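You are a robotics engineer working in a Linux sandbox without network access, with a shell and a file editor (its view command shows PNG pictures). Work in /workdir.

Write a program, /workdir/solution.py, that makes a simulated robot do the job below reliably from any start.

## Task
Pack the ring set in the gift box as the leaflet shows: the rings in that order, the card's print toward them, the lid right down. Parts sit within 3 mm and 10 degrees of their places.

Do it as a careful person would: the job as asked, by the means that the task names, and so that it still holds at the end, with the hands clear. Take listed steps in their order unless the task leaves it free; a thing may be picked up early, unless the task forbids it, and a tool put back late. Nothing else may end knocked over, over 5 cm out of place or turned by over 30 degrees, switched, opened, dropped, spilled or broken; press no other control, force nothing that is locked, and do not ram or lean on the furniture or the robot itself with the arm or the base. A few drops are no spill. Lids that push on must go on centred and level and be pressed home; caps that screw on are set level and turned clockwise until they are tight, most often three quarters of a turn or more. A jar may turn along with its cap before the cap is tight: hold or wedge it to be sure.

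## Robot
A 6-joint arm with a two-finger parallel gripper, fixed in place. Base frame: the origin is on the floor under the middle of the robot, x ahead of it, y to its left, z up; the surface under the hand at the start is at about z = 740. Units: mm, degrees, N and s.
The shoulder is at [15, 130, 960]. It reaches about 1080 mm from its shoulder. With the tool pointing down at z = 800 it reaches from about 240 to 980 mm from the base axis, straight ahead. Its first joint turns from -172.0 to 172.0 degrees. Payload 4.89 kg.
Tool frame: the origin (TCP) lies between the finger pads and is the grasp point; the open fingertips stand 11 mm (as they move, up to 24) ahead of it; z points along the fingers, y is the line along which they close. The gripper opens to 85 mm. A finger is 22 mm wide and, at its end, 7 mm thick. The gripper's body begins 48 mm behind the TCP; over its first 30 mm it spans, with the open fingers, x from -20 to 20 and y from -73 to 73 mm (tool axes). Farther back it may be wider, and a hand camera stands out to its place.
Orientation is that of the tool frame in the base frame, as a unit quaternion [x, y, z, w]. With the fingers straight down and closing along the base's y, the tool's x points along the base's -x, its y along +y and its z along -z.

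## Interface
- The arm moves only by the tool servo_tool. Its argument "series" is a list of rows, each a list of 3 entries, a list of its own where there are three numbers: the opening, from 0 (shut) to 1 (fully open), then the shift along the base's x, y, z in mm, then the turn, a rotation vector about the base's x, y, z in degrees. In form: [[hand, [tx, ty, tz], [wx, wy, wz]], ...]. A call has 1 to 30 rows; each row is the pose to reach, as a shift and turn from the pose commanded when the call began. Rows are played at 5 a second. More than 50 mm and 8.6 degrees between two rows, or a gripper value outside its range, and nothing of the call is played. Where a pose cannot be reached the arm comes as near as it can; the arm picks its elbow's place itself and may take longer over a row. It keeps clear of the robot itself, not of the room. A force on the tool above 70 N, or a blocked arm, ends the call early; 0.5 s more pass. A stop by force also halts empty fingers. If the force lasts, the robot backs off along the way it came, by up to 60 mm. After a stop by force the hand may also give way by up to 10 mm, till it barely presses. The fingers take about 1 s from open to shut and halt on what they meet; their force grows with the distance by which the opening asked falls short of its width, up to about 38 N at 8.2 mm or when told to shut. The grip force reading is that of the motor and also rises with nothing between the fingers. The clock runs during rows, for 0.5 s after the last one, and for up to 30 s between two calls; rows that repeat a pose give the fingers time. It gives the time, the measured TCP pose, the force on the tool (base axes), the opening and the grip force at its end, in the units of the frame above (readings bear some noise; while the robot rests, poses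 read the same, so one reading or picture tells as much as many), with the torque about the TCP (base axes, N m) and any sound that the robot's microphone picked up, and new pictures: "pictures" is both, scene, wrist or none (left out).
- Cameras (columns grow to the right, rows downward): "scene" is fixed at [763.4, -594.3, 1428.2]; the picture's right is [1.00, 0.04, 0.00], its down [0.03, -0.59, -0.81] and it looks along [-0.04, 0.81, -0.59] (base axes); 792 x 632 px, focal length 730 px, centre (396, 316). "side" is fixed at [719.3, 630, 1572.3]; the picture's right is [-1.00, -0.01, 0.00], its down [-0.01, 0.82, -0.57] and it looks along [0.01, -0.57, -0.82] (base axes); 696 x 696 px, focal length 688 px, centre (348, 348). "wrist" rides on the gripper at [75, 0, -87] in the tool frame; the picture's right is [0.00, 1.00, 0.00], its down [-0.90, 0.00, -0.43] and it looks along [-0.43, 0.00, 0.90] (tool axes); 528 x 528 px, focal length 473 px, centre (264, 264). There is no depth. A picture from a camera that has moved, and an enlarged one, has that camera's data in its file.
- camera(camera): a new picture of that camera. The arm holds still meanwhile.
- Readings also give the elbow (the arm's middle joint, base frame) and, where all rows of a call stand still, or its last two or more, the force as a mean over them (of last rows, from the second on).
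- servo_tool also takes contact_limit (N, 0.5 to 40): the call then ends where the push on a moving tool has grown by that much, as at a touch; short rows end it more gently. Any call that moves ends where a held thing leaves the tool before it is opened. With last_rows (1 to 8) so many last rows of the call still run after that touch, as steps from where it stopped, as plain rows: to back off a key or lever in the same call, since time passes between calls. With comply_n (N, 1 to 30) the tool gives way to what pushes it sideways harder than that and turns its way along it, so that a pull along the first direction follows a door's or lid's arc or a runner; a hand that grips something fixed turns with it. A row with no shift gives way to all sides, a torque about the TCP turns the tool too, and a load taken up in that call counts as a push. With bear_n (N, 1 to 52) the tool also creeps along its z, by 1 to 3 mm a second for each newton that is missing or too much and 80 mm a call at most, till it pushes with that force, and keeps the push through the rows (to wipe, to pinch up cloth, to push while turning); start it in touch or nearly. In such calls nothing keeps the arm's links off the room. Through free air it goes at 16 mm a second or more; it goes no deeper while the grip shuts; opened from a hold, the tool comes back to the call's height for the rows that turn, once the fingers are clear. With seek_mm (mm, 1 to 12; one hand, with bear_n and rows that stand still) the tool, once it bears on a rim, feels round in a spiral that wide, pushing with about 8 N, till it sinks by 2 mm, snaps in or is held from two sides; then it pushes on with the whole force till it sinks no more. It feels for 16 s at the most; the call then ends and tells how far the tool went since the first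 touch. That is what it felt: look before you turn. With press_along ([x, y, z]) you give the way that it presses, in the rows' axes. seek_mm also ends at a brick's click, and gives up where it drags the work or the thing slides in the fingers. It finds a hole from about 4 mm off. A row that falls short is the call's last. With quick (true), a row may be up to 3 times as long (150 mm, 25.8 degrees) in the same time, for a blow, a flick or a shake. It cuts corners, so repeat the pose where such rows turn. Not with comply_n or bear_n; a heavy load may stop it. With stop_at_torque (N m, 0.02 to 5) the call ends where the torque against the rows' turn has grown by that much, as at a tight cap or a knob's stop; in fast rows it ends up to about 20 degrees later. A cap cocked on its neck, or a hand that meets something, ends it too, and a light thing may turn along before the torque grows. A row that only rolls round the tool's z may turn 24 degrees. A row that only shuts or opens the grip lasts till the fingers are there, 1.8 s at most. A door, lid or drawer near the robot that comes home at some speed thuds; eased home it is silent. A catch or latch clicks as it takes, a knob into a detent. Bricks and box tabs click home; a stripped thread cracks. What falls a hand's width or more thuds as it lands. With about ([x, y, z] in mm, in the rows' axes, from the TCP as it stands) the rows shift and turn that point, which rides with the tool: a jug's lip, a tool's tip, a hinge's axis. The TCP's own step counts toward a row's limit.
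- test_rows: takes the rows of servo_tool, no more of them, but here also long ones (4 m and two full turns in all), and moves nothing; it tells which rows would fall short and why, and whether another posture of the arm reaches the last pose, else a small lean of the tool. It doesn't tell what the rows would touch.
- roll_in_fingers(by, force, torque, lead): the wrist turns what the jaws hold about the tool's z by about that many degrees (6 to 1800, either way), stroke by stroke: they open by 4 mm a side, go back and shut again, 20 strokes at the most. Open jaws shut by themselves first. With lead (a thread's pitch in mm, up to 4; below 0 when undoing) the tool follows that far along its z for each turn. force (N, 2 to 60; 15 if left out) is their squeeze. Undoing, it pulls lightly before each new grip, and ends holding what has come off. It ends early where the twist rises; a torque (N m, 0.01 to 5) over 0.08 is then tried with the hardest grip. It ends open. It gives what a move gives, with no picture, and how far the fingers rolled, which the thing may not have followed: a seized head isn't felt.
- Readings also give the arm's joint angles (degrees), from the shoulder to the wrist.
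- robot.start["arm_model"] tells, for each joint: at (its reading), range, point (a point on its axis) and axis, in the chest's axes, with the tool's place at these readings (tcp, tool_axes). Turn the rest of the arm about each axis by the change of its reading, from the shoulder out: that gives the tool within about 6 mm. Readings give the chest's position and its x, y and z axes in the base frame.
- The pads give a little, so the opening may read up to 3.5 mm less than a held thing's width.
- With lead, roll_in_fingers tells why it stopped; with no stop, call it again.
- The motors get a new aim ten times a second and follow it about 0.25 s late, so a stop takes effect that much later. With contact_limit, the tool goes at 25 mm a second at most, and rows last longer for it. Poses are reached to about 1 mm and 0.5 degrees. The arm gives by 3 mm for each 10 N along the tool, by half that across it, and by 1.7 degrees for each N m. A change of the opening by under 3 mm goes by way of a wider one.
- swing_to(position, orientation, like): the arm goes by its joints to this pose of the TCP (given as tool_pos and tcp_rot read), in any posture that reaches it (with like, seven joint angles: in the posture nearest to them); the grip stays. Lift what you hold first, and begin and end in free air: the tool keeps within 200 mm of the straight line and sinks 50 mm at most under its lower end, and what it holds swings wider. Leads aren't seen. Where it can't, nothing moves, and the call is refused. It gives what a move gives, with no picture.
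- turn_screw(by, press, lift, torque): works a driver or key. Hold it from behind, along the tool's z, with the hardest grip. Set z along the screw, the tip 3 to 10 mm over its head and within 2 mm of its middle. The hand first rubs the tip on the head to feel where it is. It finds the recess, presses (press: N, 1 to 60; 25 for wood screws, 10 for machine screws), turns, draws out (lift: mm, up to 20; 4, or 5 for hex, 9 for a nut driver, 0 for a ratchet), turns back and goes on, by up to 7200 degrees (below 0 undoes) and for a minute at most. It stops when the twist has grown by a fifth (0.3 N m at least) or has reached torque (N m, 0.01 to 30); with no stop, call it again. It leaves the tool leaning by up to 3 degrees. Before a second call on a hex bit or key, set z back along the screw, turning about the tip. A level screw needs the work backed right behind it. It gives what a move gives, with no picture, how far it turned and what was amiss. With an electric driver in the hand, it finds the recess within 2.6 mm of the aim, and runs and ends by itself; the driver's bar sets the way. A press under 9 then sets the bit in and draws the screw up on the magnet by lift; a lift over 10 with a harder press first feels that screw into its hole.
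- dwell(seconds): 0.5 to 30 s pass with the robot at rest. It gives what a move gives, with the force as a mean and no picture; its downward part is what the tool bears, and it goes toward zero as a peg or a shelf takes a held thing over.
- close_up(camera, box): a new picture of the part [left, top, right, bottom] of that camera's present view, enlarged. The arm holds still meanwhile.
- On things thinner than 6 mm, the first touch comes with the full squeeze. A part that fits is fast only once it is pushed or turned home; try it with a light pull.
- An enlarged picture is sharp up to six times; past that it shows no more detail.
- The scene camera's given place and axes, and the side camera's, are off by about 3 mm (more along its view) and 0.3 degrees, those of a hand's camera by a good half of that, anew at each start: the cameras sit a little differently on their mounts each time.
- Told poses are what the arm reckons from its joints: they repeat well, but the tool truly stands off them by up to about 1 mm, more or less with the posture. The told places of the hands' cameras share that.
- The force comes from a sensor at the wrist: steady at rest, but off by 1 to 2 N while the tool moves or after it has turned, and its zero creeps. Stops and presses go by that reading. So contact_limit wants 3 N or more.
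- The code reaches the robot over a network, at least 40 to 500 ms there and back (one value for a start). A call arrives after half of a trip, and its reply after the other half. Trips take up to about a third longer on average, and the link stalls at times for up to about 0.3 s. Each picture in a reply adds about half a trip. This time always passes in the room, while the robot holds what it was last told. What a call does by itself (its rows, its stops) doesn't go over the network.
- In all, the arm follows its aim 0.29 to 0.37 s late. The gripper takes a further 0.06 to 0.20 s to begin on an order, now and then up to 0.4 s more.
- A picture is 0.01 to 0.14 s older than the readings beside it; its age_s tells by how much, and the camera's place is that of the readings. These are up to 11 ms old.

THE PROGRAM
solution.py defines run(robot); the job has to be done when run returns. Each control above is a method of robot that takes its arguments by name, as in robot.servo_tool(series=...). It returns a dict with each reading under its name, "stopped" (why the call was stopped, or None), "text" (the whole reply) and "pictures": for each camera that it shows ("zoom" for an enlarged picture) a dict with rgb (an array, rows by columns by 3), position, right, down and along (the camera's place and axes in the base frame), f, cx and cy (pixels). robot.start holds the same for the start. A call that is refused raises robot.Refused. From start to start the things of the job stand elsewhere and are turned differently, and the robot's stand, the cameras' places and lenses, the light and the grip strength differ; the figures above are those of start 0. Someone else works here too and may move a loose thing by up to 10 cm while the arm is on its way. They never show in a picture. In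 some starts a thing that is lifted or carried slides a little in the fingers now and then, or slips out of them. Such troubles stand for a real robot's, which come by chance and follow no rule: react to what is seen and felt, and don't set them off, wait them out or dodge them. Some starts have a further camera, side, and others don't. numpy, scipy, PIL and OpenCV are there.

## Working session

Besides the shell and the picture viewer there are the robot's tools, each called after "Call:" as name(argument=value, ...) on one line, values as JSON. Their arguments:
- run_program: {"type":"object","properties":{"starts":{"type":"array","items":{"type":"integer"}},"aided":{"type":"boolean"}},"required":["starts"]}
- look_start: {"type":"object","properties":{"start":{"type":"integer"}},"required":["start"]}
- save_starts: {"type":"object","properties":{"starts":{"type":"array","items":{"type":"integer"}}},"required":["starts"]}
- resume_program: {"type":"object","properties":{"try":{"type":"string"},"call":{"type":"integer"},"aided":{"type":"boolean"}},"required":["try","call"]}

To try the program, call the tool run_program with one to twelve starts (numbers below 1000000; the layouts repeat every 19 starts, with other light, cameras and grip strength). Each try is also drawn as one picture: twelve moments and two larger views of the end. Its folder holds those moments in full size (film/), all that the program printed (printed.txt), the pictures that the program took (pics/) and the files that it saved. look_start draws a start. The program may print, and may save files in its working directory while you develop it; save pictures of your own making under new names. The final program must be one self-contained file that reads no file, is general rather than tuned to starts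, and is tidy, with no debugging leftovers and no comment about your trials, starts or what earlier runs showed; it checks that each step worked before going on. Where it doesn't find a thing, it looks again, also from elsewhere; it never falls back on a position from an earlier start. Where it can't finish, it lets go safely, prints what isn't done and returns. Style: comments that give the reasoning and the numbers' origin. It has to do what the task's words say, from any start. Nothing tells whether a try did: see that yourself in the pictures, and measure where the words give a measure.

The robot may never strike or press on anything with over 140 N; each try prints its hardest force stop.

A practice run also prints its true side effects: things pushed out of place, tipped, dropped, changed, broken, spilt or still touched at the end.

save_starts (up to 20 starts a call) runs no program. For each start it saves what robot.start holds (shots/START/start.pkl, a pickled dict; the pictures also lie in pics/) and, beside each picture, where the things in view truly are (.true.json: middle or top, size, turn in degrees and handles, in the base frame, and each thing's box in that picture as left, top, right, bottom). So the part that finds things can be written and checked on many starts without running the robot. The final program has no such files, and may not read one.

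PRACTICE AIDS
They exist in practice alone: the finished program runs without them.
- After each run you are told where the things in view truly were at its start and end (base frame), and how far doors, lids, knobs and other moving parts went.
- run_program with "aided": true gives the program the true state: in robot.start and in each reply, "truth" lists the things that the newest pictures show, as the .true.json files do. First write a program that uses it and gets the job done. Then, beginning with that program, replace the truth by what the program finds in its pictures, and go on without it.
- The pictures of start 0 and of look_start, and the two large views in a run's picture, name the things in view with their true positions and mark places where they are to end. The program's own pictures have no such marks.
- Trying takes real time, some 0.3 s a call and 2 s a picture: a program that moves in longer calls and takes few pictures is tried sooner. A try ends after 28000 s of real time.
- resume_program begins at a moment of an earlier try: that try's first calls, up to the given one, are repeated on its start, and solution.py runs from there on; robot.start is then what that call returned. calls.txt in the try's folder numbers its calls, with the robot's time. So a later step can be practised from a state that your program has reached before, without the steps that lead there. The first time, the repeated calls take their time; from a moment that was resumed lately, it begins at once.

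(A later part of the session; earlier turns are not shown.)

```bash
cd /workdir/dev; cat src/30_find.py
```

```text
# -------------------------------------------------------------------- finding things
def is_wood(hue, saturation):
    return (hue > 22) & (hue < 62) & (saturation > .27)


def rectangles(view, image, rate, middle, span, cell, count=1, yaws=range(0, 180, 3)):
    """Level poses at the height of middle where rate(flattened image) peaks, best first."""
    peaks = []
    for yaw in yaws:
        plane = shift(*middle) @ spin(Z, yaw)
        rating = rate(view.flattened(image, plane, (span, span), cell))
        for _ in range(count):
            _, value, _, at = cv2.minMaxLoc(rating)
            peaks.append((value, plane @ shift(*(np.array(at) * cell - span / 2), 0)))
            cv2.circle(rating, at, int(8 / cell), -9, -1)
    return distinct(peaks, count, 8, 10)


def distinct(rated, count, distance, angle):
    """The best of the (rating, pose) pairs, leaving out those close to a better one."""
    kept = []
    for value, T in sorted(rated, key=lambda pair: -pair[0]):
        gaps = (gap(turned_like(T, other), other) for _, other in kept)
        if all(d > distance or a > angle for d, a in gaps):
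            kept.append((value, T))
        if len(kept) == count:
            break
    return kept


def patches(view, inside, around, size, middle, span, cell, count=1):
    """Rectangles of that size filled by one mask and framed by another; rated 0 to 1."""
    inner = np.round(np.array(size[:2]) / cell).astype(int)
    outer = inner + 2 * int(size[1] / 6 / cell)
    share = inner.prod() / outer.prod()

    def rate(flat):
        within, wider = cv2.blur(flat, tuple(inner)), cv2.blur(flat, tuple(outer))
        return within[..., 0] * (wider[..., 1] - share * within[..., 1]) / (1 - share)
    return rectangles(view, np.float32(np.dstack([inside, around])), rate, middle, span, cell, count)


def board_candidates(view):
    """A grey rectangle on the wooden table, anywhere in the arm's reach."""
    hue, saturation, value = view.hsv(128)
    wood = is_wood(hue, saturation)
    return patches(view, ~wood & (value > .2), wood & (value > .9), BOARD,
                   (650, 0, BOARD_Z), 1500, 5)


def lying_blocks(search, size, middle):
    """Rated poses of a block that lies flat or on its long side, from a search for its top."""
    rated = []
    for turn, (length, width, height) in ((pose(), size), (spin(X, 90), size[[0, 2, 1]])):
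        for rating, top in search((length, width), (*middle[:2], BOARD_Z + height - 2)):
            rated.append((rating, top @ shift(0, 0, -height / 2) @ turn))
    return rated


# Each of these gives rated rough poses of a part within span mm round a place.
def box_candidates(view, grey, middle, span):
    hue, saturation, value = view.hsv(grey)
    blue = (hue > 190) & (hue < 245) & (saturation > .2) & (value < 1)
    return patches(view, blue, ~blue, BOX, (*middle[:2], BOARD_Z + BOX[2] / 2), span, 1.5)


def pad_candidates(view, grey, middle, span):
    _, saturation, value = view.hsv(grey)
    white = (saturation < .16) & (value > 1.35)
    return lying_blocks(lambda size, at: patches(view, white, ~white, size, at, span, 1.5, 2),
                        PAD, middle)


def frames(view, inside, size, middle, span):
    """Rectangles of that size, filled by a mask, that show an edge along all four sides.

    Edges are averaged along their length to lift them out of the grain, and count the
    same however strong, so that faint ones are not outdone by those of other things.
    """
    length, width = (int(side) for side in size[:2])

    def sides(flat, along, across):
        slope = cv2.blur(cv2.Sobel(flat, cv2.CV_32F, 0, 1, ksize=1), (15, 1))
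        slope = slope - cv2.blur(slope, (1, 9))  # soft shadows drop out
        slope = cv2.sqrt(cv2.transform(slope * slope, np.ones((1, 3))))
        slope = cv2.dilate(slope ** 2 / (slope ** 2 + .7), np.ones((5, 1)))
        slope = cv2.blur(slope, (along, 1))
        return np.roll(slope, across // 2, 0) * np.roll(slope, -(across // 2), 0)

    def rate(flat):
        lab = np.ascontiguousarray(flat[..., :3])
        edges = sides(lab, length, width) * sides(cv2.transpose(lab), width, length).T
        return np.maximum(edges, 0) ** .25 * cv2.blur(flat[..., 3], (length, width))
    return rectangles(view, np.dstack([view.lab, np.float32(inside)]), rate, middle, span, 1.0, 3)


def lid_candidates(view, grey, middle, span):
    """The clear lid dulls what lies behind it: nothing in it is dark or of a full colour."""
    hue, saturation, value = view.hsv(grey)
    dull = (value > .75) & (saturation < .36) & ~((hue > 190) & (saturation > .25))
    return lying_blocks(lambda size, at: frames(view, dull, size, at, span), LID, middle)


def card_candidates(view, grey, middle, span):
    """A card that has fallen flat: cream on one side and brown on the other."""
    hue, saturation, _ = view.hsv(grey)
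    warm = (hue > 15) & (hue < 65) & (saturation > .06)
    faces = frames(view, warm, CARD[::2], (*middle[:2], BOARD_Z - 4), span)
    return [(rating, face @ spin(X, 90)) for rating, face in faces]


def tipped(T, size):
    """A level block's pose, and the same tipped about its top, as over the board's edge."""
    top = shift(0, 0, np.abs(T[2, :3]) @ size / 2) @ level(T)
    return [T] + [top @ spin(axis, 11) @ inv(top) @ T for axis in (X, -X, Y, -Y)]


def colour_blobs(hsv, colour, paler=1.0):
    """(area in pixels, middle) of each blob of a stone's colour, and the mask of them."""
    low, high, saturation, value = STONE_COLOURS[colour]
    mask = np.uint8((hsv[0] > low) & (hsv[0] < high) & (hsv[1] > saturation * paler)
                    & (hsv[2] > value))
    mask = cv2.morphologyEx(mask, cv2.MORPH_OPEN, np.ones((3, 3)))
    _, _, stats, middles = cv2.connectedComponentsWithStats(mask)
    return list(zip(stats[1:, cv2.CC_STAT_AREA], middles[1:])), mask


def stone_sightings(view, grey, colour):
    """(area in mm2, pixel) of each thing that may be that stone, largest first."""
    blobs, sightings = sorted(colour_blobs(view.hsv(grey), colour)[0], key=lambda b: -b[0]), []
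    while blobs:
        scale = view.f / view.depth(view.at_height(blobs[0][1], BOARD_Z + 10))
        # Glints and the band cut a stone into pieces; gather those within its length.
        near = [np.linalg.norm(middle - blobs[0][1]) < 14 * scale for _, middle in blobs]
        areas, middles = zip(*itertools.compress(blobs, near))
        blobs = [blob for blob, taken in zip(blobs, near) if not taken]
        if 6 < sum(areas) / scale ** 2 < 300:
            sightings.append((sum(areas) / scale ** 2, np.average(middles, 0, areas)))
    return sightings


def ring_turns():
    """Orientations about 12 degrees apart; a ring looks the same turned half round."""
    k = np.arange(300) + .5
    angles = [(2.39996 * i, np.arccos(1 - i / 150), roll)  # a golden-angle spiral
              for i in k for roll in np.radians(np.arange(0, 180, 12))]
    return Rotation.from_euler("ZYZ", angles).as_matrix()


def ring_guesses(views, grey, colour, stone):
    """Poses of a ring round its stone at which the band lies along lines in the pictures."""
    turns = ring_turns()
    points, normals = band_curve(28)
    free = points[:, 2] < 8
    points = (points[free] * .96 - Z * (STONE_Z + .7)) @ turns.transpose(0, 2, 1) + stone
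    along = np.cross(normals[free], Y) @ turns.transpose(0, 2, 1)
    rating = np.zeros(len(turns))
    for view in views:
        dx, dy = (cv2.Sobel(view.lab, cv2.CV_32F, *order, scale=.25) for order in ((1, 0), (0, 1)))
        tensor = np.dstack([(dy * dy).sum(2), (dx * dx).sum(2), -2 * (dx * dy).sum(2)])
        tensor /= tensor[..., :2].sum(2, keepdims=True) + 16  # all clear lines count alike
        tensor = cv2.GaussianBlur(tensor, (0, 0), view.f / view.depth(stone))
        on_stone = np.float32(colour_blobs(view.hsv(grey), colour)[1])
        pixels = view.project(points)
        tx, ty = unit(view.project(points + along) - pixels).transpose(2, 0, 1)
        a, b, c, covered = cv2.split(cv2.remap(np.dstack([tensor, on_stone]), np.float32(pixels),
                                               None, cv2.INTER_LINEAR))
        lines = np.sqrt(np.maximum(a * tx * tx + b * ty * ty + c * tx * ty, 0))
        rating += np.where(covered > .5, .4, np.minimum(lines, .55)).mean(1)
    rated = [(rating[k], pose(turns[k], stone) @ shift(0, 0, -STONE_Z - .7))
             for k in np.argsort(-rating)[:200]]
    return [T for _, T in distinct(rated, 6, 99, 18)]


def find_leaflet(view, grey, board):
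    """The pose of the leaflet's sheet, from its foot: paper with bare wood in front."""
    hue, saturation, value = view.hsv(grey)
    masks = np.dstack([(saturation < .2) & (value > .9), is_wood(hue, saturation)])
    cell, strip = 2, 6

    def rate(flat):
        flat = cv2.blur(flat, (LEAFLET[0] // cell, strip))
        return np.roll(flat[..., 0], -strip // 2, 0) * np.roll(flat[..., 1], strip // 2 + 1, 0)
    value, foot = rectangles(view, np.float32(masks), rate, apply(board, (0, 330, -BOARD[2])),
                             760, cell, 1, heading(board[:3, 0]) + np.arange(-40, 40, 1.5))[0]
    return foot @ spin(X, LEAFLET_SLOPE) @ shift(0, LEAFLET[1] / 2, 0) if value > .4 else None


def read_leaflet(view, grey, leaflet):
    """The stones from left to right with the card behind them, as drawn from above.

    That drawing is the one with four large ovals in a level, evenly spaced row.
    """
    sheet = view.flattened(np.float32(view.rgb / grey), leaflet, (520, 300), .5)
    hsv = cv2.split(cv2.cvtColor(cv2.GaussianBlur(sheet, (0, 0), 1.5), cv2.COLOR_RGB2HSV))
    ovals = [(*middle, area, colour) for colour in STONE_COLOURS
             for area, middle in colour_blobs(hsv, colour, .7)[0] if 300 < area < 4000]
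    rows = []
    for row in itertools.combinations(sorted(ovals), 4):
        x, y, areas, colours = zip(*row)
        pitch = np.mean(np.diff(x))
        if len(set(colours)) == 4 and max(np.ptp(y), np.ptp(np.diff(x))) < .25 * pitch:
            rows.append((min(areas), colours, np.mean(x), np.mean(y), pitch))
    if not rows:
        return None
    _, colours, x, y, pitch = max(rows)
    # The beige pad reaches farther on the card's side of the row.
    beige = (hsv[0] > 25) & (hsv[0] < 70) & (hsv[1] > .12)
    below, above = (cv2.getRectSubPix(np.float32(beige), (int(3 * pitch), int(.35 * pitch)),
                                      (x, y + side * pitch)).mean() for side in (-1, 1))
    return list(colours if above > below - .3 else colours[::-1])


def polished(outline, guesses, views, reaches, hops, least=.15):
    """The best fit; as it may have caught on a neighbouring edge, it is tried with hops."""
    rating, T = best_fit(outline, guesses, views, reaches, least=least)
    while T is not None:
        other = best_fit(outline, [T @ hop for hop in hops], views, reaches[-5:], least=least)
        if other[0] < rating + .02:
            break
        rating, T = other
    return rating, T


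# Each measure_ function gives (agreement, pose) of a part near a place, from close views.
def measure_block(search, size, outline, views, grey, near):
    rated = [pair for view in views for pair in search(view, grey, near, 2.1 * size[0])]
    guesses = [guess for _, T in distinct(rated, 5, 3, 4) for guess in tipped(T, size)]
    hops = [shift(*way * axis) for way in (-5, 5) for axis in (X, Y, Z)]
    return polished(outline, guesses, views, NARROWING, hops, .6)


def measure_box(views, grey, near):
    guesses = [T for view in views for _, T in box_candidates(view, grey, near, 240)]
    return best_fit(box_outline, guesses, views, NARROWING, (20, 20, 2, .05, .05, 20))


def by_its_slots(views, body):
    """Of the four ways in which the pad fills that body, the one that its slots show."""
    ways = []
    for T in (body, *(body @ spin(axis, 180) for axis in (X, Y, Z))):
        # A face that no picture shows may have the slots; one seen blank has not.
        shown = any(len(slots_outline(apply(inv(T), view.eye))[0]) for view in views)
        ways.append((agreement(slots_outline, T, views, slack=True) if shown else .4, T))
    return fit(pad_outline, max(ways, key=lambda way: way[0])[1], views, NARROWING[6:])


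def by_its_print(views, card):
    """The card's pose, turned so that the print is toward -y and the bold line on top."""
    sides = []
    for T in (card, card @ spin(Z, 180)):
        view = min(views, key=lambda v: unit(v.eye - T[:3, 3]) @ T[:3, 1])
        face = view.flattened(view.lab[..., 0], T @ spin(X, 90), (46, 24), .2)
        ink = face < .6 * cv2.dilate(face, np.ones((1, 15)))
        facing = unit(view.eye - T[:3, 3]) @ T[:3, 1] < -.2
        # A side that no picture shows may bear the print; a side seen blank does not.
        share = ink.mean() if facing else .015
        sides.append((share, T if ink[60:].sum() >= ink[:60].sum() * facing else T @ spin(Y, 180)))
    return max(sides, key=lambda side: side[0])[1]


def stone_place(views, grey, colour, near):
    """Where the lines of sight to a stone cross, or None."""
    eyes, rays = [], []
    for view in views:
        for _, pixel in stone_sightings(view, grey, colour):
            if np.linalg.norm(view.at_height(pixel, near[2]) - near) < 45:
                eyes.append(view.eye)
                rays.append(view.rays(pixel))
                break
    if len(eyes) < 2:
        return None
    place, miss = crossing(eyes, rays)
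    return place if miss < 4 else None


def measure_ring(views, grey, near, colour):
    stone = stone_place(views, grey, colour, near)
    guesses = [] if stone is None else ring_guesses(views, grey, colour, stone)
    hops = [shift(0, 0, STONE_Z) @ spin(axis, way) @ shift(0, 0, -STONE_Z)
            for way in (-12, -6, 6, 12) for axis in (X, Y, Z)]
    return polished(ring_outline, guesses, views, (3, 2.5) + CLOSE, hops)
```

```bash
cd /workdir/dev; cat src/40_arm.py src/50_world.py
```

```text
# -------------------------------------------------------------------------- the hand
FULL_OPENING = 85.0
# The told place of the wrist camera in the tool frame; it looks 25.5 degrees inward.
WRIST_CAMERA = shift(75, 0, -86.8) @ spin(Y, -25.5) @ spin(Z, 90)


def fingertip(opening):
    """How far the tips stand ahead of the TCP: the fingers swing on 57 mm links."""
    return 24.6 - 57.15 + np.sqrt(57.15 ** 2 - (opening / 2 - 5.4) ** 2)


def hand_blocks(opening):
    """The hand as blocks in the tool frame, from its told sizes and its pictures."""
    tip, inner = fingertip(opening), opening / 2
    blocks = []
    for side in (-1, 1):
        blocks += [(shift(0, side * (inner + 3.5), tip - 19), (22, 7, 38)),     # pad
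                   (shift(0, side * (inner + 10), tip - 24), (15, 7, 35)),      # its back
                   (shift(0, side * (inner + 16), tip - 57), (36, 30, 38))]     # knuckle
    return blocks + [(shift(0, 0, -68), (40, 146, 40)),                         # body
                     (shift(0, 0, -135), (76, 76, 114)),                        # wrist
                     (shift(-43, 0, -106), (24, 34, 46)),                       # connector
                     (WRIST_CAMERA @ shift(0, 0, -17), (32, 32, 32))]           # camera


def block_skin(block, spacing):
    """Points all over a block's faces."""
    T, size = block
    ticks = [np.linspace(-.5, .5, int(np.ceil(s / spacing)) + 1) for s in size]
    grid = np.stack(np.meshgrid(*ticks), -1).reshape(-1, 3)
    return apply(T, grid[np.abs(grid).max(1) > .499] * size)


def hand_skin(opening):
    """Points on the hand: close together on the fingers, which go among the parts."""
    return np.concatenate([block_skin(block, 5.5 if min(block[1]) < 10 else 16)
                           for block in hand_blocks(opening)])


def finger_outline(opening):
    """The edges of the finger pads that the wrist camera sees against the table."""
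    tip, lines = fingertip(opening), []
    grazing = unit([tip + 83, 0, 68])  # square to the line of sight over the near corner
    for side in (-1, 1):
        inner, out = Y * side * opening / 2, Y * side
        corner = inner + [6, 0, tip - 5] + 5 * grazing  # the corners have a 5 mm radius
        lines += [line(inner + [-11, 0, tip - 6], inner + [-11, 0, tip - 31], -out, 2),
                  line(inner + [-6, 0, tip], inner + [6, 0, tip], -out, 1.5),
                  line(corner + out, corner + 5.5 * out, grazing, .4),
                  line(inner + 6.6 * out + [11, 0, tip - 5],
                       inner + 6.6 * out + [11, 0, tip - 13], out, 1.5)]
    return lambda eye: joined(*lines)


# --------------------------------------------------------------------------- the arm
class Arm:
    """Moves the tool to poses in the base frame and takes pictures."""

    def __init__(self, robot):
        self.robot = robot
        self.model = robot.start["arm_model"]
        self.chest = pose(None, robot.start["chest position"])
        self.reading = robot.start
        self.bias = np.zeros(3)  # from the tool's told place to where its camera's puts it
        self.aim = self.measured
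        self.opening = min(FULL_OPENING, self.width)
        self.mount_error = {name: pose() for name in robot.start["pictures"]}
        self.lenses = {name: View(p, pose()) for name, p in robot.start["pictures"].items()}
        self.fixed_cameras = [name for name in self.lenses if name != "wrist"]

    @property
    def measured(self):
        return pose(Rotation.from_quat(self.reading["tcp_rot"]).as_matrix(),
                    self.reading["tool_pos"] + self.bias)

    @property
    def width(self):
        return self.reading["gripper_width"]

    def forward(self, angles):
        """The tool's pose, and a point and the axis of each joint, at these angles."""
        T, points, axes = self.chest, [], []
        for angle, at, point, axis in zip(angles, *(self.model[k] for k in ("at", "point", "axis"))):
            points.append(apply(T, point))
            axes.append(T[:3, :3] @ axis)
            turn = spin(axis, angle - at)
            turn[:3, 3] = point - turn[:3, :3] @ point
            T = T @ turn
        tool = pose(np.transpose(self.model["tool_axes"]), self.model["tcp"])
        return T @ tool, np.array(points), np.array(axes)

    def joints_for(self, tool):
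        """Joint angles that reach the pose, elbow up and clear of the stops, or None."""
        swing = heading(tool[:3, 3]) - 10  # the shoulder sits to the left of the first axis
        angles = np.array([swing, 30, 0, 90, 120, 90, swing - heading(tool[:3, 1]) + 90])
        for _ in range(25):
            T, points, axes = self.forward(angles)
            miss = step_between(T, tool)
            if np.abs(miss).max() < .05:
                angles[6] = (angles[6] + 180) % 360 - 180
                low, high = np.transpose(self.model["range"])
                margin = np.where(high > low, 6, -1)
                return angles if ((angles > low + margin) & (angles < high - margin)).all() else None
            rates = np.c_[np.radians(np.cross(axes, T[:3, 3] - points)), axes].T
            step = np.linalg.lstsq(rates, miss, rcond=1e-6)[0]
            angles = angles + step * min(1, 25 / np.abs(step).max())
        return None

    def play(self, poses, **options):
        """Go through the poses, one row each. Gives why the arm stopped early, or None."""
        for first in range(0, len(poses), 20):  # 20 rows turn by less than half a turn
            chunk = poses[first:first + 20]
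            steps = [step_between(self.aim, T) for T in chunk]
            rows = [[float(self.opening / FULL_OPENING), s[:3].tolist(), s[3:].tolist()]
                    for s in steps]
            self.reading = self.robot.servo_tool(series=rows, **options)
            self.aim = chunk[-1]
            if self.reading["stopped"] or gap(self.aim, self.measured)[0] > 8:
                self.aim = self.measured
                return self.reading["stopped"] or "the arm fell short"
        return None

    @staticmethod
    def straight(start, end, stride):
        """Poses along a straight way, at most stride mm and 8 degrees apart."""
        distance, angle = gap(start, end)
        count = int(max(distance / stride, angle / 8)) + 1
        return [nudged(start, step_between(start, end) * (k + 1) / count) for k in range(count)]

    def move(self, tool, stride=15.0, **options):
        return self.play(self.straight(self.aim, tool, stride) + [tool], **options)

    def settle(self, tool, narrow):
        """Come to a pose within 0.2 mm in one direction; joint friction leaves up to 0.7."""
        for _ in range(5):
            self.move(tool, 5)
            miss = step_between(tool, self.measured)[:3] * [1, 1, 0]
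            if abs(miss @ narrow) < .2 and np.linalg.norm(miss) < .45:
                break
            self.aim = shift(*.7 * miss) @ tool
        DEBUG("settled", _, miss)
        self.aim = tool

    def travel(self, tool, height):
        """Go up to the height, across and down to the pose.

        The tool turns as the joints would, so the wrist never runs into its stop.
        """
        up, over = (shift(0, 0, max(0, height - T[2, 3])) @ T for T in (self.aim, tool))
        start, end = np.array(self.reading["joint angles"], float), self.joints_for(tool)
        if end is None:
            raise Trouble("a pose is out of the arm's reach")
        for T in (up, over):  # at full stretch the arm has to draw in as it rises
            for _ in range(12):
                if np.hypot(*T[:2, 3]) > 900 and self.joints_for(T) is None:
                    T[:2, 3] *= .995
        count = int(max(gap(up, over)[0] / 35, np.abs(end - start)[3:].max() / 7.5)) + 1
        across = [up]
        for share in np.arange(1, count) / count:
            axes = self.forward(start + share * (end - start))[0][:3, :3]
            across.append(pose(axes, up[:3, 3] + share * (over - up)[:3, 3]))
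        # The arm lags, so it waits for a row at each corner lest it cut it.
        legs = [(self.aim, up, 20), (up, up, 1), *((a, b, 36) for a, b in zip(across, across[1:] + [over])),
                (over, over, 1), (over, tool, 20), (tool, tool, 1)]
        stopped = self.play([T for leg in legs for T in self.straight(*leg)])
        if stopped:
            raise Trouble(stopped.split(";")[0])

    def set_opening(self, opening):
        self.opening = float(np.clip(opening, 0, FULL_OPENING))
        self.play([self.aim])

    def view(self, camera="wrist", around=None, span=None):
        """A new picture; with around and span, enlarged to span mm round that point."""
        lens = self.lenses[camera]
        told = self.aim @ WRIST_CAMERA if camera == "wrist" else lens.told
        lens.camera = told @ self.mount_error[camera]
        if around is None:
            reply = self.robot.camera(camera=camera)
        else:
            around = np.asarray(around, float)
            # More than six times shows nothing further.
            share = np.clip(span * lens.f / lens.depth(around) / lens.size.min(), 1 / 6, .99)
            half = share * lens.size / 2
            middle = np.clip(lens.project(around), half, lens.size - half)
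            box = [int(round(edge)) for edge in np.r_[middle - half, middle + half]]
            reply = self.robot.close_up(camera=camera, box=box)
        view = View(next(iter(reply["pictures"].values())), self.mount_error[camera])
        if camera == "wrist":  # the camera's place is told more finely than the tool's
            self.aim = view.told @ inv(WRIST_CAMERA)
            self.bias = self.aim[:3, 3] - self.reading["tool_pos"]
        view.blocks = placed(self.aim, hand_blocks(self.width))
        return view


# ------------------------------------------------------------------------- the bench
OUTLINES = {"box": box_outline, "pad": pad_outline, "card": card_outline, "lid": lid_outline,
            "holder": holder_outline, **dict.fromkeys(STONE_COLOURS, ring_outline)}
SIZES = {"box": BOX, "pad": PAD, "card": CARD, "lid": LID, "holder": HOLDER, "rack": RACK}
RING_BLOCKS = [(pose(), (2 * BAND, 2 * BAND_HALF_WIDTH, 2 * BAND)), (shift(0, 0, STONE_Z), 2 * STONE)]
BLOCKS = {**{name: [(pose(), size)] for name, size in SIZES.items()},
          **dict.fromkeys(STONE_COLOURS, RING_BLOCKS)}
# Right fits agree by 0.85 or more, the faint lid's by 0.75; wrong ones by far less.
SURE = {"box": .7, "pad": .7, "card": .75, "lid": .6, **dict.fromkeys(STONE_COLOURS, .8)}
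# Side of the enlarged picture that holds a part with some room round it.
SPANS = {"box": 160, "pad": 160, "card": 100, "lid": 175, **dict.fromkeys(STONE_COLOURS, 64)}
# How far each part goes into its opening; the lid goes over the pad, down to the box's rim.
DEPTHS = {"pad": BOX[2] - BOX_FLOOR, "card": CARD_SLOT_DEPTH, "lid": BOX_FLOOR + PAD[2] - BOX[2],
          **dict.fromkeys(STONE_COLOURS, RING_SLOT_DEPTH)}
PAD_IN_BOX = shift(0, 0, BOX_FLOOR + (PAD[2] - BOX[2]) / 2)
SEARCHES = {"box": box_candidates, "pad": pad_candidates, "card": card_candidates,
            "lid": lid_candidates}
MEASURES = {"box": measure_box,
            "pad": functools.partial(measure_block, pad_candidates, PAD, pad_body_outline),
            "card": functools.partial(measure_block, card_candidates, CARD, card_outline),
            "lid": functools.partial(measure_block, lid_candidates, LID, lid_outline),
            **{colour: functools.partial(measure_ring, colour=colour) for colour in STONE_COLOURS}}


def lowest_point(name, T):
    if name not in STONE_COLOURS:
        return apply(T, corners(BLOCKS[name][0][1]))[:, 2].min()
    band = apply(T, band_curve(64)[0])[:, 2].min() - BAND_HALF_WIDTH * abs(T[2, 1])
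    return min(band, apply(T, stone_surface(-T[2, :3]))[2])


def highest_point(name, T):
    return -lowest_point(name, spin(X, 180) @ T)


class Bench:
    """What stands where. It moves the wrist camera about to find that out."""

    def __init__(self, arm):
        self.arm = arm
        self.board = self.leaflet = self.grey = None
        self.things = {}    # name -> pose when last measured
        self.overview = []  # the latest pictures of the whole board

    # ---- room to move
    def floors(self, rise=0.0):
        """Table and board; the board a little wider, for the error of its pose."""
        board = shift(0, 0, rise) @ self.board
        return [(board @ shift(0, 0, -BOARD[2] - 200), (3000, 3000, 400)),
                (board @ shift(0, 0, -BOARD[2] / 2), BOARD + (3, 3, 0))]

    def obstacles(self, *but):
        blocks = []
        if self.leaflet is not None:
            blocks.append((self.leaflet @ shift(0, 0, -40), (LEAFLET[0] + 30, LEAFLET[1] + 20, 96)))
        for name, T in self.things.items():
            if name not in but:
                blocks += placed(T, BLOCKS[name])
        return blocks

    @property
    def card_in_holder(self):
        return self.things["holder"] @ shift(0, 0, (HOLDER[2] + CARD[2]) / 2 - HOLDER_SLOT_DEPTH)

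    @staticmethod
    def room(points, blocks):
        return min((block_distance(points, block).min() for block in blocks), default=np.inf)

    def effort(self, tool, angles=None):
        """Degrees that the joints turn to reach a pose; None if the arm has no room there."""
        goal = self.arm.joints_for(tool)
        if goal is None:
            return None
        # The wrist's three housings each fit in a ball of 75 mm radius.
        wrist = np.r_[self.arm.forward(goal)[1][4:6], [apply(tool, (0, 0, -242))]]
        if self.room(wrist, self.floors() + self.obstacles()) < 85:
            return None
        return np.abs(goal - (self.arm.reading["joint angles"] if angles is None else angles)).max()

    def go(self, tool, hanging=0.0):
        """Travel to a pose with the fingers, or what hangs so far below the TCP, clear."""
        tops = [highest_point(name, T) for name, T in self.things.items()]
        self.arm.travel(tool, max([BOARD_Z + LID[2]] + tops) + 10 + max(28, hanging))

    # ---- looking
    def look_at(self, point, distance, lean, dislike):
        """Aim the wrist camera at a point, leaning by about that much from straight down.

        dislike(camera pose) weighs the directions to look from, in degrees of detour.
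        """
        skin, options = hand_skin(FULL_OPENING)[::3], []
        for more, yaw in itertools.product((0, 12, 24), range(0, 360, 30)):
            camera = (shift(*point) @ spin(Z, heading(self.board[:3, 1]) + yaw)
                      @ spin(Y, 180 - lean - more) @ spin(Z, 90) @ shift(0, 0, -distance))
            tool = camera @ inv(WRIST_CAMERA)
            effort = self.effort(tool)
            if effort is not None and self.room(apply(tool, skin), self.obstacles()) > 20:
                options.append((.3 * effort + 3 * more + dislike(camera), tool))
        if not options:
            raise Trouble("no place to look from")
        self.go(min(options, key=lambda option: option[0])[1])
        if self.arm.opening < FULL_OPENING:
            self.arm.set_opening(FULL_OPENING)

    def look_along_board(self, x, y, distance, lean, yaw=0):
        """A whole picture of a place on the board, looking toward its y turned by yaw."""
        wanted = (self.board @ spin(Z, yaw))[:3, 1]
        self.look_at(apply(self.board, (x, y, 0)), distance, lean,
                     lambda camera: -400 * unit(camera[:2, 1]) @ wanted[:2])
        return self.arm.view()

    def find_board(self):
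        """The board's rough pose from the fixed cameras, or else from high above."""
        for bearing in (None, 0, 30, -30):
            if bearing is not None:
                self.arm.travel(spin(Z, bearing) @ shift(480, 0, 1200) @ spin(Y, 180), 0)
            rating, board = max((found for camera in self.arm.lenses
                                 for found in board_candidates(self.arm.view(camera))),
                                key=lambda found: found[0])
            if rating > .5:
                # Its front, with the rack, is toward the robot.
                self.board = board if board[:3, 1] @ board[:3, 3] > 0 else board @ spin(Z, 180)
                return
        raise Stuck("the packing board is not to be seen")

    def survey(self, round_=0, enlarged=False):
        """Pictures of the board and the table round it; later rounds look from elsewhere.

        Enlarged, their quarters show even the sliver of a stone that its band covers.
        """
        y, lean, yaw = ((-25, 5, 0), (-90, 20, -90), (-70, 20, 90), (50, 15, 0))[round_]
        self.overview = []
        for x in (-240, -30, 200):
            view = self.look_along_board(x, y, 390, lean, yaw)
            self.overview.append(view)
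            for quarter in itertools.product((.25, .75), repeat=2) if enlarged else ():
                middle = view.at_height(view.size * quarter, BOARD_Z)
                self.overview.append(self.arm.view("wrist", middle, .6 * view.depth(middle)))

    def get_bearings(self):
        """Find board, box and leaflet, and calibrate the wrist camera. Gives the rings' order."""
        self.find_board()
        view = self.look_along_board(0, 0, 390, 5)
        self.grey = np.median(view.flattened(view.rgb, self.board, (300, 160), 3), (0, 1))
        box = box_candidates(view, self.grey, self.board[:3, 3], 500)[0][1]
        order = self.study_leaflet()

        # The fingers show where the camera sits; the box, seen from three sides, how it points.
        x, y, _ = apply(inv(self.board), box[:3, 3])
        views, fingers = [], []
        for yaw in (90, 0, -90):
            views.append(self.look_along_board(x, y, 210, 25.5, yaw))
            fingers.append((views[-1], finger_outline(self.arm.width), self.arm.aim))
            views.append(self.arm.view("wrist", box[:3, 3], SPANS["box"]))
        self.arm.set_opening(40)
        views.append(self.arm.view())
        fingers.append((views[-1], finger_outline(self.arm.width), self.arm.aim))
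        fit_mount(views, fingers)
        rating, box = measure_box(views[1::2], self.grey, box[:3, 3])
        error, box = fit_mount(views, fingers, box_outline, box)
        if agreement(box_outline, box, views) < SURE["box"]:
            raise Stuck("the gift box is not to be seen")
        self.arm.mount_error["wrist"] = error
        self.things["box"] = turned_like(level(box), self.board)

        self.survey()
        self.board[2, 3] = box[2, 3] - BOX[2] / 2
        guesses = [self.board @ shift(x, y, 0) for x in range(-24, 25, 8) for y in (-8, 0, 8)]
        rating, board = best_fit(board_outline, guesses, self.overview, (12, 10) + NARROWING,
                                 (30, 30, .01, .001, .001, 5))
        DEBUG("board", rating, board[:3, 3], heading(board[:3, 0]))
        if rating < .4:
            raise Stuck("the board's edges are not to be seen")
        self.board = level(board)
        self.things.update(rack=self.board @ shift(*RACK_AT), holder=self.board @ shift(*HOLDER_AT))
        return order

    def study_leaflet(self):
        for x, y in ((0, 300), (120, 280), (-100, 280), (60, 360)):
            view = self.look_along_board(x, y, 600, 42)
            self.leaflet = find_leaflet(view, self.grey, self.board)
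            order = self.leaflet is not None and read_leaflet(view, self.grey, self.leaflet)
            if order:
                return order
        raise Stuck("the leaflet cannot be read")

    def likely_places(self, name):
        """Where the overview shows something like that part, most likely first."""
        rated, printed = [], [(self.leaflet, (LEAFLET[0] + 20, LEAFLET[1] + 20, 6))]
        for view in self.overview:
            if name in STONE_COLOURS:
                found = [(area, shift(*view.at_height(pixel, BOARD_Z + 8)))
                         for area, pixel in stone_sightings(view, self.grey, name)]
            else:
                found = SEARCHES[name](view, self.grey, view.at_height(view.centre, BOARD_Z), 520)
            if name == "lid":  # other things show four edges too, but not the lid's body
                found = [best_fit(lid_outline, tipped(T, LID), self.overview, NARROWING[:7])
                         for _, T in found]
            for rating, T in found:
                below = view.at_height([view.project(T[:3, 3])], TABLE_Z)
                if rating > .3 and not hidden(below, view.eye, printed)[0]:
                    rated.append((rating, T))
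        return [T[:3, 3] for _, T in distinct(rated, 2, 25, 180)]

    def measure(self, name, near, expected=None):
        """Look at a place from two sides or more. Tells whether the part is there."""
        views, blocks = [], self.obstacles(name, "lid")
        outline = pad_body_outline if name == "pad" else OUTLINES[name]
        small = name in STONE_COLOURS or name == "card"
        # A ring is known by its stone's colour, even if a slot hides most of it.
        least = .15 if name in STONE_COLOURS else .5
        probes = near + corners((14, 14, 14)) * small

        def dislike(camera):
            sight = camera[:3, 2]
            alike = max((sight @ view.camera[:3, 2] for view in views), default=0)
            cost = 1200 * max(0, alike - .8) + 60 * hidden(probes, camera[:3, 3], blocks).mean()
            if name == "card" and expected is not None:  # see its two faces in turn
                cost += 200 * ((-1) ** len(views) * sight @ expected[:3, 1] < .25)
            return cost

        for count in range(1, 5):
            self.look_at(near, 200 if small else 225, 35 if name == "card" else 28, dislike)
            views.append(self.arm.view("wrist", near, SPANS[name]))
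            views[-1].blocks += blocks
            if count < 2:
                continue
            rating, enough = 0, SURE[name] - .05 * (count - 2)
            rate = functools.partial(agreement, outline, views=views, least=least, slack=True)
            if expected is not None:
                T = fit(outline, expected, views, NARROWING[4:] + (.5,), (1, 1, 1, 3, 3, 3))
                rating = rate(T) + .08  # what is expected needs less proof
                DEBUG("expect", name, rating - .08, T, views, expected)
            if rating < enough:
                _, found = MEASURES[name](views, self.grey, near)
                if found is not None and rate(found) > rating:
                    rating, T = rate(found), found
                DEBUG("measure", name, rating, found, views)
            if rating > enough:
                orient = {"card": by_its_print, "pad": by_its_slots}.get(name)
                self.things[name] = orient(views, T) if orient else T
                return True
            if rating < .35:
                break
        return False

    def locate(self, name, hint=None):
        """Measure a part: where it was, or at the hint, or wherever an overview shows it."""
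        was = self.things.get(name, self.card_in_holder if name == "card" else None)
        for _, T in distinct([(0, T) for T in (was, hint) if T is not None], 2, 2, 5):
            if self.measure(name, T[:3, 3] + 4 * Z, T):
                return
        self.things.pop(name, None)
        for round_ in range(4):
            if round_ or not self.overview:
                self.survey(round_, enlarged=name in STONE_COLOURS)
            if any(self.measure(name, near) for near in self.likely_places(name)):
                return
        raise Stuck(f"the {title(name)} is not to be seen")

    def still_there(self, name):
        T = self.things[name]
        for view in self.overview:
            if name in STONE_COLOURS:
                stone = apply(T, Z * STONE_Z)
                if any(np.linalg.norm(view.at_height(pixel, stone[2]) - stone) < 7
                       for _, pixel in stone_sightings(view, self.grey, name)):
                    return True
            elif view.shows(T[:3, 3], 40):
                view = copy.copy(view)
                view.blocks = view.blocks + self.obstacles(name, "lid")
                if agreement(OUTLINES[name], T, [view], slack=True) > SURE[name] / 2:
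                    return True
        return False
```

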